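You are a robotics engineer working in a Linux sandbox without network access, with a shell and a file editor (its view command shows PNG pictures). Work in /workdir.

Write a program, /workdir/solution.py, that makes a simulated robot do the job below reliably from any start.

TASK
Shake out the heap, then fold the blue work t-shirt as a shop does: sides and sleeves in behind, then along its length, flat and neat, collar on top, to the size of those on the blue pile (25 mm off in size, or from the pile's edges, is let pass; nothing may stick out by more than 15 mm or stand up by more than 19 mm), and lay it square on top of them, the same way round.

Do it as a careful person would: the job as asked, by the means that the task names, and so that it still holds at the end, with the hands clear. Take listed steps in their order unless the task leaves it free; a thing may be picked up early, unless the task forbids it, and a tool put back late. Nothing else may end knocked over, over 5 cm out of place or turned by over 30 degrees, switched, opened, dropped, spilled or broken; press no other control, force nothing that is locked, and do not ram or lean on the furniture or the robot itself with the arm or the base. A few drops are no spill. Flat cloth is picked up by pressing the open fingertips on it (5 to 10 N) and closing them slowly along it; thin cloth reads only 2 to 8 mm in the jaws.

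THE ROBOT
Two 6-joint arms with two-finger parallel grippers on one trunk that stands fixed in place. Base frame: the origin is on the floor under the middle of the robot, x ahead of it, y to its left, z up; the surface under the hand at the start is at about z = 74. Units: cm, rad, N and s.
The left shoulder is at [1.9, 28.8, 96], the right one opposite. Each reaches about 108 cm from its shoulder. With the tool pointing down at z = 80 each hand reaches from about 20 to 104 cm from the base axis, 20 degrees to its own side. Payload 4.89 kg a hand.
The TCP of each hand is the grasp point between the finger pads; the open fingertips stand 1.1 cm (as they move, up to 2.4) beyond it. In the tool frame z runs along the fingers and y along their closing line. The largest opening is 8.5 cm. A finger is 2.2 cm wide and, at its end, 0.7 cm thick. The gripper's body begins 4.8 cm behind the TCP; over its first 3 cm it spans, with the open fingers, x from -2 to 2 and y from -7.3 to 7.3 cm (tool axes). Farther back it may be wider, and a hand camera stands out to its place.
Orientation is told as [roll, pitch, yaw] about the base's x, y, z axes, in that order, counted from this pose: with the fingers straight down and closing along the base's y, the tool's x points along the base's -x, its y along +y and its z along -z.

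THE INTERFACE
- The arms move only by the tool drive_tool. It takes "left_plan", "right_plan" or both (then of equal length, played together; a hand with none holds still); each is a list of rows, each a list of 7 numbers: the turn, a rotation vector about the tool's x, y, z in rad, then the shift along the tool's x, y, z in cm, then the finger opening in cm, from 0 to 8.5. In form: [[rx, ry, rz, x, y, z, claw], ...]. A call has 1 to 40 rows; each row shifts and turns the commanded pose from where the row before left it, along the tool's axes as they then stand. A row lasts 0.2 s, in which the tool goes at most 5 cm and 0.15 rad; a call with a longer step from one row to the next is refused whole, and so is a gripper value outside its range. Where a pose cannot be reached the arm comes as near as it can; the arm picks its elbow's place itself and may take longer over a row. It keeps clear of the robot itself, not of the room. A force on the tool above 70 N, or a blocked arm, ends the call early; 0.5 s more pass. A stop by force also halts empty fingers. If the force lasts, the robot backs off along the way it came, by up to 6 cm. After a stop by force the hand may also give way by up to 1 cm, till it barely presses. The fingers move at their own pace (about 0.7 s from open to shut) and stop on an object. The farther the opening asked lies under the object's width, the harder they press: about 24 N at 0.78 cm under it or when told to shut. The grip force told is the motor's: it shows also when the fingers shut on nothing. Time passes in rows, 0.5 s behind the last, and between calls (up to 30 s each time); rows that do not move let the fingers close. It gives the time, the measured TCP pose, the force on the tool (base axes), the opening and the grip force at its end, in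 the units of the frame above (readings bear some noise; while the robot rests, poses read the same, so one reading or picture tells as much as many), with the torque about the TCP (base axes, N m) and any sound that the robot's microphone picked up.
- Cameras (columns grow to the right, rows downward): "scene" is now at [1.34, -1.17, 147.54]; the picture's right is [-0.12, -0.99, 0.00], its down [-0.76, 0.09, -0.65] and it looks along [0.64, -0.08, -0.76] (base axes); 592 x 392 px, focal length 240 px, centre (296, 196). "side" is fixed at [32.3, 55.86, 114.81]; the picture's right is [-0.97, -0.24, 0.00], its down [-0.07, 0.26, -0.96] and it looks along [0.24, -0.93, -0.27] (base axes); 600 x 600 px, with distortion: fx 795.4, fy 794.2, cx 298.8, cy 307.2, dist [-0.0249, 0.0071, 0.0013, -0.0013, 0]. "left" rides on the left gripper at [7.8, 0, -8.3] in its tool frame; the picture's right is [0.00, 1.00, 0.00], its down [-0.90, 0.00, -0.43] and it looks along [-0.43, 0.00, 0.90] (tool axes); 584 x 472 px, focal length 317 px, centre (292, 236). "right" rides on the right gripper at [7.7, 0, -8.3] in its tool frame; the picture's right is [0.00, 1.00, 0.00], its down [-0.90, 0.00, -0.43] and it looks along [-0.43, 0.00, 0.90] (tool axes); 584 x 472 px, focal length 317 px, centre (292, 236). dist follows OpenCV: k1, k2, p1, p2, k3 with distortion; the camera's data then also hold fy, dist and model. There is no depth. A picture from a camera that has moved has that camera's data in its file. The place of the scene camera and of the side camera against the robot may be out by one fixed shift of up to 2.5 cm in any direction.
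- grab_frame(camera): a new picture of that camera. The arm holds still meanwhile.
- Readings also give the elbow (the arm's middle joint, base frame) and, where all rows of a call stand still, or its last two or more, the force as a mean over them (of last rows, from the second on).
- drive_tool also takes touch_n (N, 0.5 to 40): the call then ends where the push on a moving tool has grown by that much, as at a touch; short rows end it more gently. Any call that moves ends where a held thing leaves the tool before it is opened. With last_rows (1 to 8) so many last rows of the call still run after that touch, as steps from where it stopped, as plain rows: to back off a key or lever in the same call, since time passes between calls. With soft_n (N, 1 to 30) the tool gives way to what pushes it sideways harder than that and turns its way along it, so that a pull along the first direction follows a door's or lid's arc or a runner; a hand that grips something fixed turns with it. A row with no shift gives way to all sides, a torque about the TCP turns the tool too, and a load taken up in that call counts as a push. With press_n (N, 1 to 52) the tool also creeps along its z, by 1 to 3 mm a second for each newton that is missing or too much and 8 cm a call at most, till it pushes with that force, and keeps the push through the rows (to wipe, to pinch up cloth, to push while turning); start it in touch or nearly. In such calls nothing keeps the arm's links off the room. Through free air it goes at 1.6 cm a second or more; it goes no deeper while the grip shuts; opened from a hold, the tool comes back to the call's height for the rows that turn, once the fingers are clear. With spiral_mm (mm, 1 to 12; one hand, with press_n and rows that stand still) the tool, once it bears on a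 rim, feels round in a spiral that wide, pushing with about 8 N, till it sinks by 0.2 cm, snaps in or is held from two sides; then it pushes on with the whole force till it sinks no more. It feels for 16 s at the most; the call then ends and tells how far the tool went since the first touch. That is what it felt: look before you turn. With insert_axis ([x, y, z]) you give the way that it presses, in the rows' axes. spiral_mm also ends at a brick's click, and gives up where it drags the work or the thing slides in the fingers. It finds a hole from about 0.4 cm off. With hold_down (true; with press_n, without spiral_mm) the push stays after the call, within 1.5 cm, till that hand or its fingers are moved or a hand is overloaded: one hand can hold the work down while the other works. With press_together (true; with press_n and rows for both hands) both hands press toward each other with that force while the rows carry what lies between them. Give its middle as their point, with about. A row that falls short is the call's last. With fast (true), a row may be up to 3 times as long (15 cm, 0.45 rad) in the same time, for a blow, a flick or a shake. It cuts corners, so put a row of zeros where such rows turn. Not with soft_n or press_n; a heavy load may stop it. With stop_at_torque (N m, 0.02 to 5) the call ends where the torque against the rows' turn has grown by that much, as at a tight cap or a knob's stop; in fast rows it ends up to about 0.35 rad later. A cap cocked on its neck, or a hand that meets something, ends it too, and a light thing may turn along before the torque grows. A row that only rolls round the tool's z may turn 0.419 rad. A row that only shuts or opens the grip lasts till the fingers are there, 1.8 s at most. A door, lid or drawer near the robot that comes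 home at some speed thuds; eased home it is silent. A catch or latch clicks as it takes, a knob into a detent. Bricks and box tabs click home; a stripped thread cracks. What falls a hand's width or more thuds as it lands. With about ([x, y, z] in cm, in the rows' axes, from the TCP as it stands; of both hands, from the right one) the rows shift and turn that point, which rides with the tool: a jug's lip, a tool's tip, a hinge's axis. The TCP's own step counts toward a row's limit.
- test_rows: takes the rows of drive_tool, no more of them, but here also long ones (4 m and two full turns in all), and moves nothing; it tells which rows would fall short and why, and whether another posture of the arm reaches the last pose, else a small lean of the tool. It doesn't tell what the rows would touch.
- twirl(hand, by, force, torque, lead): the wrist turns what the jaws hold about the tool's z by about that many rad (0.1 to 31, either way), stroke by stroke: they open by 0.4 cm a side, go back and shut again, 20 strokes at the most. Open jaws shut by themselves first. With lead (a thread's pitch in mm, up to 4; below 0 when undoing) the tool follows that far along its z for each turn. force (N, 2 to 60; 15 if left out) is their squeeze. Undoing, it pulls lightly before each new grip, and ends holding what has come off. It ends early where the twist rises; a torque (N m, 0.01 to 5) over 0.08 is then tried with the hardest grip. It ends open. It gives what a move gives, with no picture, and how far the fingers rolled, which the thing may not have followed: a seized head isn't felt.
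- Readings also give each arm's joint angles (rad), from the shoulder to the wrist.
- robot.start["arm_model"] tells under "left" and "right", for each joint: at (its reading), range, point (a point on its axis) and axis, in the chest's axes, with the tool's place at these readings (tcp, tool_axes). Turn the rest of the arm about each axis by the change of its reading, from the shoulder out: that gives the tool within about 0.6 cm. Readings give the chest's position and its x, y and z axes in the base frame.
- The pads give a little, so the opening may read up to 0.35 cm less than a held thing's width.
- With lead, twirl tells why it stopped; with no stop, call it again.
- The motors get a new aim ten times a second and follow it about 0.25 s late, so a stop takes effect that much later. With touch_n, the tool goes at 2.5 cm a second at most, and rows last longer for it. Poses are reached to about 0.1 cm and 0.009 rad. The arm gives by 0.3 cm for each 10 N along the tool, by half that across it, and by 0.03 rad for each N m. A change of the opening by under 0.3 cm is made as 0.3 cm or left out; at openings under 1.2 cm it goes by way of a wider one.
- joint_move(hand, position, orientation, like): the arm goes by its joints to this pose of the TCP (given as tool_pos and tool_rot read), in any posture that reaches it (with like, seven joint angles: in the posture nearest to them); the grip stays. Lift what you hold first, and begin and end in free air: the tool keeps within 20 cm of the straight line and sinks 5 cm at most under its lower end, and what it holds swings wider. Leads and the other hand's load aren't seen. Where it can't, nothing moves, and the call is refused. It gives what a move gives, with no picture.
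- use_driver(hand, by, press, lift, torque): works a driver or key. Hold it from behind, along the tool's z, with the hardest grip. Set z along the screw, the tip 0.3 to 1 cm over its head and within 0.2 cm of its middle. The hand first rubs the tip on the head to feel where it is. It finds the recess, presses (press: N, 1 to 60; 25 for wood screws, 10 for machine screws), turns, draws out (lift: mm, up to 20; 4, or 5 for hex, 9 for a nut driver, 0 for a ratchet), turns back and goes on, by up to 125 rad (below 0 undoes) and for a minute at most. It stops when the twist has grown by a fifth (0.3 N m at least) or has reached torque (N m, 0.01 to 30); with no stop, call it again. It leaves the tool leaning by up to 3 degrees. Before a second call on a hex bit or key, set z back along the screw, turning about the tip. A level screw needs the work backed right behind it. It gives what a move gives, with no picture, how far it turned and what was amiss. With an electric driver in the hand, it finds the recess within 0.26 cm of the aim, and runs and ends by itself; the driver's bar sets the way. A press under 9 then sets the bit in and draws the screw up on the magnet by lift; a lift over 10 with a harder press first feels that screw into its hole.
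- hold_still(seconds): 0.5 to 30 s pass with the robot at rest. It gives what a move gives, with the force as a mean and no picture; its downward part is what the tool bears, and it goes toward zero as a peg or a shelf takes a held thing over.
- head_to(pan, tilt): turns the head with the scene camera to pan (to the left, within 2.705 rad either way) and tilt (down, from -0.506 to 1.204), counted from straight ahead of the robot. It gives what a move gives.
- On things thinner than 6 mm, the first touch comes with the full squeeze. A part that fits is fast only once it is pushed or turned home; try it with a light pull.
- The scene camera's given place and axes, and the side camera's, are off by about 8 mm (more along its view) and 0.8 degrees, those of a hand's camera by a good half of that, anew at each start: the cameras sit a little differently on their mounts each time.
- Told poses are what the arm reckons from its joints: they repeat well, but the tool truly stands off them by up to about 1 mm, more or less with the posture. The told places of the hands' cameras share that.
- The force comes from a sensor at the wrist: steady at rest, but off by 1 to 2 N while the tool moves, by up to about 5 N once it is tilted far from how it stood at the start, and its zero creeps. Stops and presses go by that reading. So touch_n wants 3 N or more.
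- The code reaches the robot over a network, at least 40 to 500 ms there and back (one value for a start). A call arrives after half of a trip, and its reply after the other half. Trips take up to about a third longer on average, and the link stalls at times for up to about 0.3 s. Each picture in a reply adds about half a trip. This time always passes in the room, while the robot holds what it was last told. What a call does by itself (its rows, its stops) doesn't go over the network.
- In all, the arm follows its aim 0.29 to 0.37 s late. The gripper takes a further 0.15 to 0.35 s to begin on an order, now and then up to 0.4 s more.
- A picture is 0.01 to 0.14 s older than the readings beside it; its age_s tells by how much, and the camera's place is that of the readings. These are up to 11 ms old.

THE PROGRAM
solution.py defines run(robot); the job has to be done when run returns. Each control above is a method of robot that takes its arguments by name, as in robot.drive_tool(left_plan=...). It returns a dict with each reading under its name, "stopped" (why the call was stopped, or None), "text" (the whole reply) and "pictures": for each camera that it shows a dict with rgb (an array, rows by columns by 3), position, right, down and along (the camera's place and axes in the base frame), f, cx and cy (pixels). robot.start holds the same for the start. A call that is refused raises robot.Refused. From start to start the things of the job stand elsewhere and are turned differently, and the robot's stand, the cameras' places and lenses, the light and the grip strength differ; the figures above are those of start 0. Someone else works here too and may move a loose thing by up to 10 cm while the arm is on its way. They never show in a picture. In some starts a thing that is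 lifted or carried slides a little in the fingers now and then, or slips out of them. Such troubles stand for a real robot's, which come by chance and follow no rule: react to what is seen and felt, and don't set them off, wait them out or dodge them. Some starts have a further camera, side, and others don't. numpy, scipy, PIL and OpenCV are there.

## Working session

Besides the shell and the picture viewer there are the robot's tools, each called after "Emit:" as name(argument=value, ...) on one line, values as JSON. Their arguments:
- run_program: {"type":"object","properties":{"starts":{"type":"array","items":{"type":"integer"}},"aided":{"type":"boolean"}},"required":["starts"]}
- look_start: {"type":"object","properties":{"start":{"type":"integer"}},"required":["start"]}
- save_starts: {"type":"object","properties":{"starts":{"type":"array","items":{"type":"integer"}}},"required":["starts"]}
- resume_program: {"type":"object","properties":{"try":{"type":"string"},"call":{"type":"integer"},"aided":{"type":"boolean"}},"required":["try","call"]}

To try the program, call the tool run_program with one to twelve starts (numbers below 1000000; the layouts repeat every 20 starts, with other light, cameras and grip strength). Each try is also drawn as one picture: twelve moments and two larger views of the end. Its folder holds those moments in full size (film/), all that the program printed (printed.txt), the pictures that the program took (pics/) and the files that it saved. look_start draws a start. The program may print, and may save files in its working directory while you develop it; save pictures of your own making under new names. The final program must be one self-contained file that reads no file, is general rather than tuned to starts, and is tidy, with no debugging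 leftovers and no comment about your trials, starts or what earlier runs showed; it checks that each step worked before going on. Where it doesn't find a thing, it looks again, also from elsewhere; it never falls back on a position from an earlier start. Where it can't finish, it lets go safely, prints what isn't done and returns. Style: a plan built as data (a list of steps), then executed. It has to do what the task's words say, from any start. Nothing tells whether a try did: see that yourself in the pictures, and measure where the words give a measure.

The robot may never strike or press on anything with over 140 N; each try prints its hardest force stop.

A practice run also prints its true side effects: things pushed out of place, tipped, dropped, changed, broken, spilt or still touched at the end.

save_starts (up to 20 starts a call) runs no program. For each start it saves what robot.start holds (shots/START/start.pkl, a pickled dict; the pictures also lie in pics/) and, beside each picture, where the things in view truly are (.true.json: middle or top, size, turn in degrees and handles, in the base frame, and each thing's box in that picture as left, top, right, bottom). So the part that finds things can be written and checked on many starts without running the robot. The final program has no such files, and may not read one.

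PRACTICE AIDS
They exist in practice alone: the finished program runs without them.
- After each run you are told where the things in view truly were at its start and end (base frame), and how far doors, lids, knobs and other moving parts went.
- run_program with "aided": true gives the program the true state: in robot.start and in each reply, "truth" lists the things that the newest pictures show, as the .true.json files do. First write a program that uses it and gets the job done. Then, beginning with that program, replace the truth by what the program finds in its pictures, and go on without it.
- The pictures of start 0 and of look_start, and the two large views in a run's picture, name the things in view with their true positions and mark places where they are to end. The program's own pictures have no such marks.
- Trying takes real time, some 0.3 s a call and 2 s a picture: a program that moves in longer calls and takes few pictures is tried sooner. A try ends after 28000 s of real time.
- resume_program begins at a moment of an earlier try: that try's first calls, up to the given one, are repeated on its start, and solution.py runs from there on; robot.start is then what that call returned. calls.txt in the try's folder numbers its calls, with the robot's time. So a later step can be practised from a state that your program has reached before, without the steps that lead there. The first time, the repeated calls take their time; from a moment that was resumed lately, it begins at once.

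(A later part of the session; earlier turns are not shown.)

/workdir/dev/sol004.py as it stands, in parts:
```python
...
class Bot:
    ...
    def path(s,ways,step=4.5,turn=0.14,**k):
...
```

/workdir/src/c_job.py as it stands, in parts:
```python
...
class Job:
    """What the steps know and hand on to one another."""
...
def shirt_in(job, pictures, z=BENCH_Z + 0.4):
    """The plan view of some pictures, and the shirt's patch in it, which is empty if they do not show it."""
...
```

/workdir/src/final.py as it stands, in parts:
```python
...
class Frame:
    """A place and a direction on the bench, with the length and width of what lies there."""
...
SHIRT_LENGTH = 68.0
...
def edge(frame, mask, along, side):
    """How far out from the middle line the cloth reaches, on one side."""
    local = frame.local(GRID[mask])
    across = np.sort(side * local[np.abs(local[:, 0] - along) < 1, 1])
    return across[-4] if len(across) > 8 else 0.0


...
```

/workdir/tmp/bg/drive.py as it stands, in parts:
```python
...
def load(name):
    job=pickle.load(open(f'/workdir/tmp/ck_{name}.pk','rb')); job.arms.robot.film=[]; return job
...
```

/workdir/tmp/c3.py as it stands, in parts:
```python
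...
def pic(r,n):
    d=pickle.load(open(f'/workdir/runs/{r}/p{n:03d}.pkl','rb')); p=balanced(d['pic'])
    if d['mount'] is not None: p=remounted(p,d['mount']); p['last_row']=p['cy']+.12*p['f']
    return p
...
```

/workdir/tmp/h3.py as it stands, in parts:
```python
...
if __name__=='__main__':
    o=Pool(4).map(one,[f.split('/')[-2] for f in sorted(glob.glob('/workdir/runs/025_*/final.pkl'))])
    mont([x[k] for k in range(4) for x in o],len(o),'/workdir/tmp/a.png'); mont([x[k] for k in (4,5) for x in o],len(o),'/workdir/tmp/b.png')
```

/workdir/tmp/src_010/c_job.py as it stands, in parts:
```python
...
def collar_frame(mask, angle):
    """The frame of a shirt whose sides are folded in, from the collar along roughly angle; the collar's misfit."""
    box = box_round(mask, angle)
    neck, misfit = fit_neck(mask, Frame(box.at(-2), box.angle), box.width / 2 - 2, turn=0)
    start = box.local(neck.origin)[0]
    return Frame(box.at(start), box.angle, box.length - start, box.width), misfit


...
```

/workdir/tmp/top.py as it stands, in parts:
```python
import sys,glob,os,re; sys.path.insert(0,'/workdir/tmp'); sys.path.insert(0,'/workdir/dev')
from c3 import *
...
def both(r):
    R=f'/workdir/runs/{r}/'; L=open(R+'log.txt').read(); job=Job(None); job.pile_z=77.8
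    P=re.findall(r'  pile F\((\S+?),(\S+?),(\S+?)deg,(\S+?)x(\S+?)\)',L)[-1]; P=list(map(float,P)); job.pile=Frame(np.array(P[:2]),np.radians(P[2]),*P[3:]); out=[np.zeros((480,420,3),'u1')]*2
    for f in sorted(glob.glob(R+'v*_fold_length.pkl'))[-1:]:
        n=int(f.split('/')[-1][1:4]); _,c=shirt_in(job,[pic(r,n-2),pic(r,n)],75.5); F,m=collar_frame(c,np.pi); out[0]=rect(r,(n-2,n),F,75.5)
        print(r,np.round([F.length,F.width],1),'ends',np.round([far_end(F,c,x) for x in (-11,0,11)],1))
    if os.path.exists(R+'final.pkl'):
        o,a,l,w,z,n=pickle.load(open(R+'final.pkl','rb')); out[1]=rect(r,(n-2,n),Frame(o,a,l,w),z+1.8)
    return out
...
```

View /workdir/tmp/a.png

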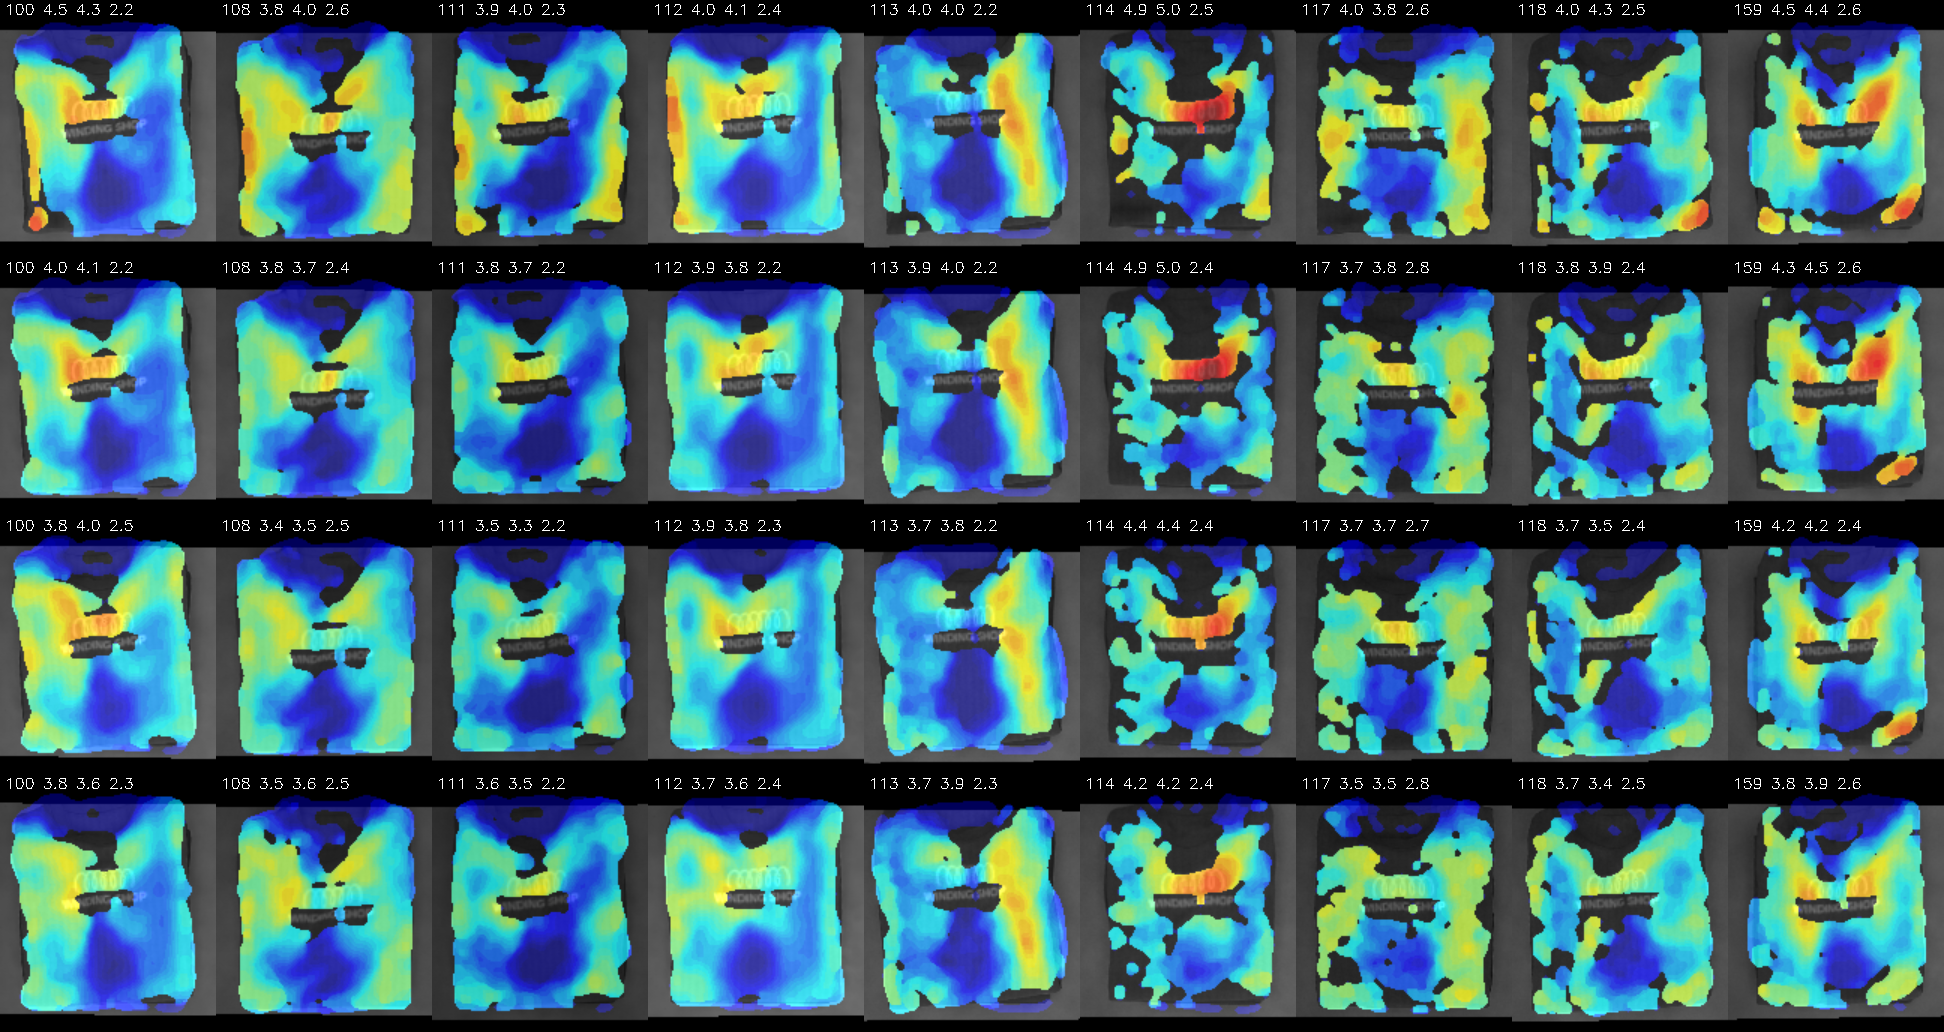

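View /workdir/tmp/b.png

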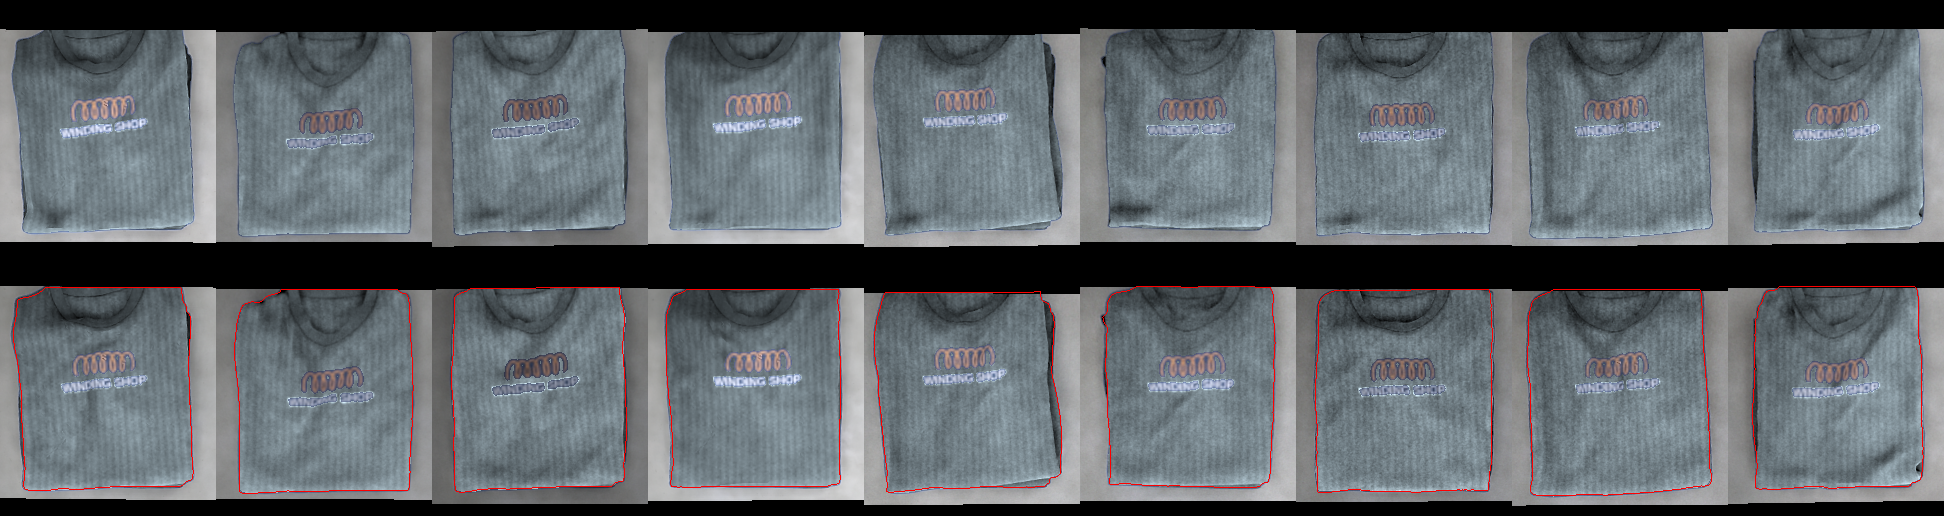

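View /workdir/tmp/c.png

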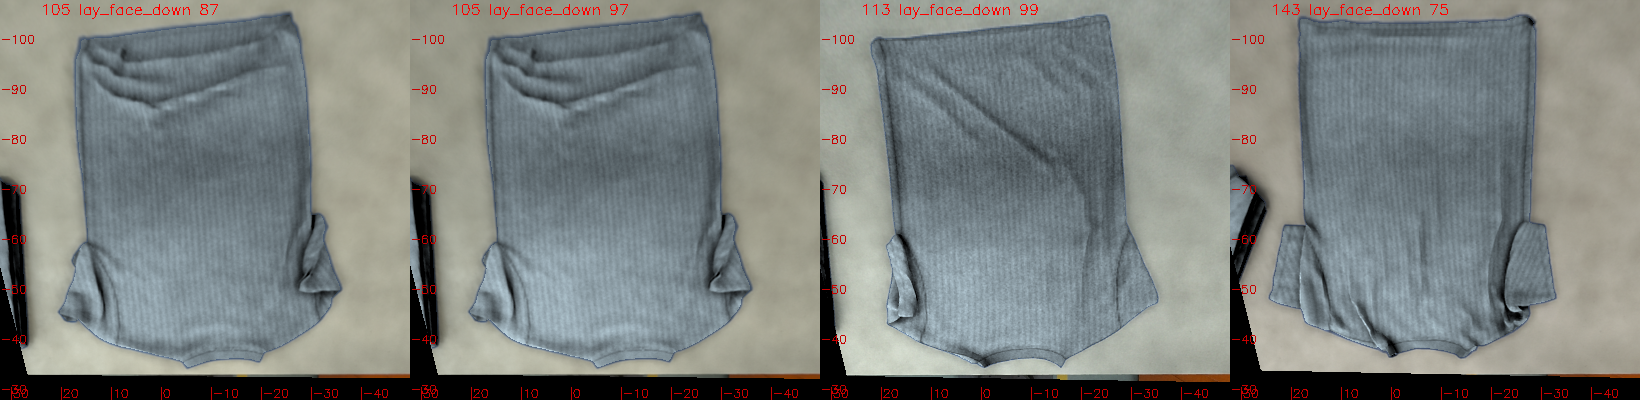

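```bash
cd /workdir; cp src/c_job.py tmp/c_job_025.py; for k in 114 100 118 112; do sed -n '/FINAL/,$p' runs/025_start$k/log.txt | grep "w=0.0" | cut -c1-75 | head -3; done
cat > tmp/z4.py <<'E'
import sys,glob,os,re; sys.path.insert(0,'/workdir/tmp'); sys.path.insert(0,'/workdir/dev')
from c3 import *
from multiprocessing import Pool
def one(R):
    r=R.split('/')[-2]; o,a,l,w,z,n=pickle.load(open(R,'rb')); P=Frame(o,a,l,w); R=R[:-9]
    job=Job(None); job.pile_z=z; job.pile=P
    m=int(sorted(glob.glob(R+'v*_fold_length.pkl'))[-1].split('/')[-1][1:4]); v,c=shirt_in(job,[pic(r,m-2),pic(r,m)],75.5); F,_=collar_frame(c,np.pi)
    along=max(2*F.length-SHIRT_LENGTH,4.3)+6.2
    return r,round(edge(F,c,along,-1)-edge(F,c,5,-1),2),round(edge(F,c,along,1)-edge(F,c,5,1),2),[(round(edge(F,c,x,-1),1),round(edge(F,c,x,1),1)) for x in (5,12,20,30)]
for x in Pool(4).map(one,sorted(glob.glob('/workdir/runs/025_*/final.pkl'))): print(*x)
E
python tmp/z4.py; python tmp/top.py 025_start100 025_start113 025_start118 025_start112 025_start159
```

```text
#189 t=443.2 dt=4.3 n=13 r=16 |[60.9,38.3,81.7] w=0.0 F=[0,0,7] |[38.0,-38.
#190 t=444.7 dt=1.5 n=3 r=13 |[60.7,38.4,90.0] w=0.0 F=[0,0,0] |[38.1,-38.0
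#197 t=455.3 dt=5.2 n=17 r=25 |[62.3,38.1,82.1] w=0.0 F=[-1,0,1] |[38.1,-38
#156 t=354.1 dt=4.1 n=13 r=27 |[60.0,49.4,81.4] w=0.0 F=[-1,0,4] |[38.0,-38
#157 t=356.4 dt=2.3 n=3 r=17 |[59.8,49.6,90.1] w=0.0 F=[-1,0,0] |[38.1,-38.
#164 t=366.9 dt=5.2 n=17 r=34 |[62.8,44.0,82.0] w=0.0 F=[-1,0,0] |[38.1,-38
#156 t=345.2 dt=4.0 n=13 r=49 |[60.6,48.5,81.5] w=0.0 F=[1,0,2] |[38.0,-38.
#157 t=347.4 dt=2.2 n=3 r=26 |[60.6,48.6,90.2] w=0.0 F=[2,0,-2] |[38.0,-38.
#164 t=356.6 dt=5.1 n=17 r=39 |[67.6,41.4,82.1] w=0.0 F=[1,0,0] |[38.0,-38.
#156 t=398.1 dt=4.9 n=13 r=18 |[65.7,43.0,81.4] w=0.0 F=[-1,0,2] |[38.0,-38
#157 t=400.6 dt=2.5 n=3 r=14 |[65.8,43.0,90.0] w=0.0 F=[0,0,0] |[38.0,-38.0
#164 t=412.6 dt=5.5 n=17 r=25 |[63.5,49.2,82.0] w=0.0 F=[-2,0,0] |[38.0,-38
025_start100 1.09 0.67 [(12.6, 13.0), (13.7, 13.6), (13.8, 14.0), (14.1, 14.2)]
025_start108 0.76 0.24 [(13.5, 14.1), (14.3, 14.5), (14.5, 14.8), (14.7, 14.3)]
025_start111 0.91 0.56 [(12.8, 13.8), (13.6, 14.3), (13.9, 14.2), (14.4, 14.0)]
025_start112 1.73 0.34 [(11.9, 13.1), (13.6, 13.5), (13.9, 14.1), (14.5, 14.0)]
025_start113 3.19 0.79 [(12.0, 13.4), (15.1, 14.1), (15.1, 14.5), (14.7, 15.3)]
025_start114 0.66 0.28 [(12.9, 12.9), (13.7, 13.4), (13.8, 13.8), (13.5, 13.8)]
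025_start117 -0.09 0.41 [(14.5, 13.6), (14.5, 14.1), (14.5, 14.4), (14.5, 14.6)]
025_start118 1.12 0.65 [(13.5, 13.2), (14.6, 13.9), (15.0, 14.7), (14.9, 15.1)]
025_start159 1.0 0.0 [(11.9, 13.6), (13.1, 13.6), (14.1, 14.1), (13.9, 13.9)]
025_start100 [36.7 28.1] ends [36.2 37.  36.1]
025_start113 [37.1 29.9] ends [36.5 37.1 36.7]
025_start118 [36.8 29.9] ends [36.8 36.7 35.7]
025_start112 [36.8 28.2] ends [36.4 36.9 36.5]
025_start159 [36.  28.1] ends [35.5 36.3 34.8]
```

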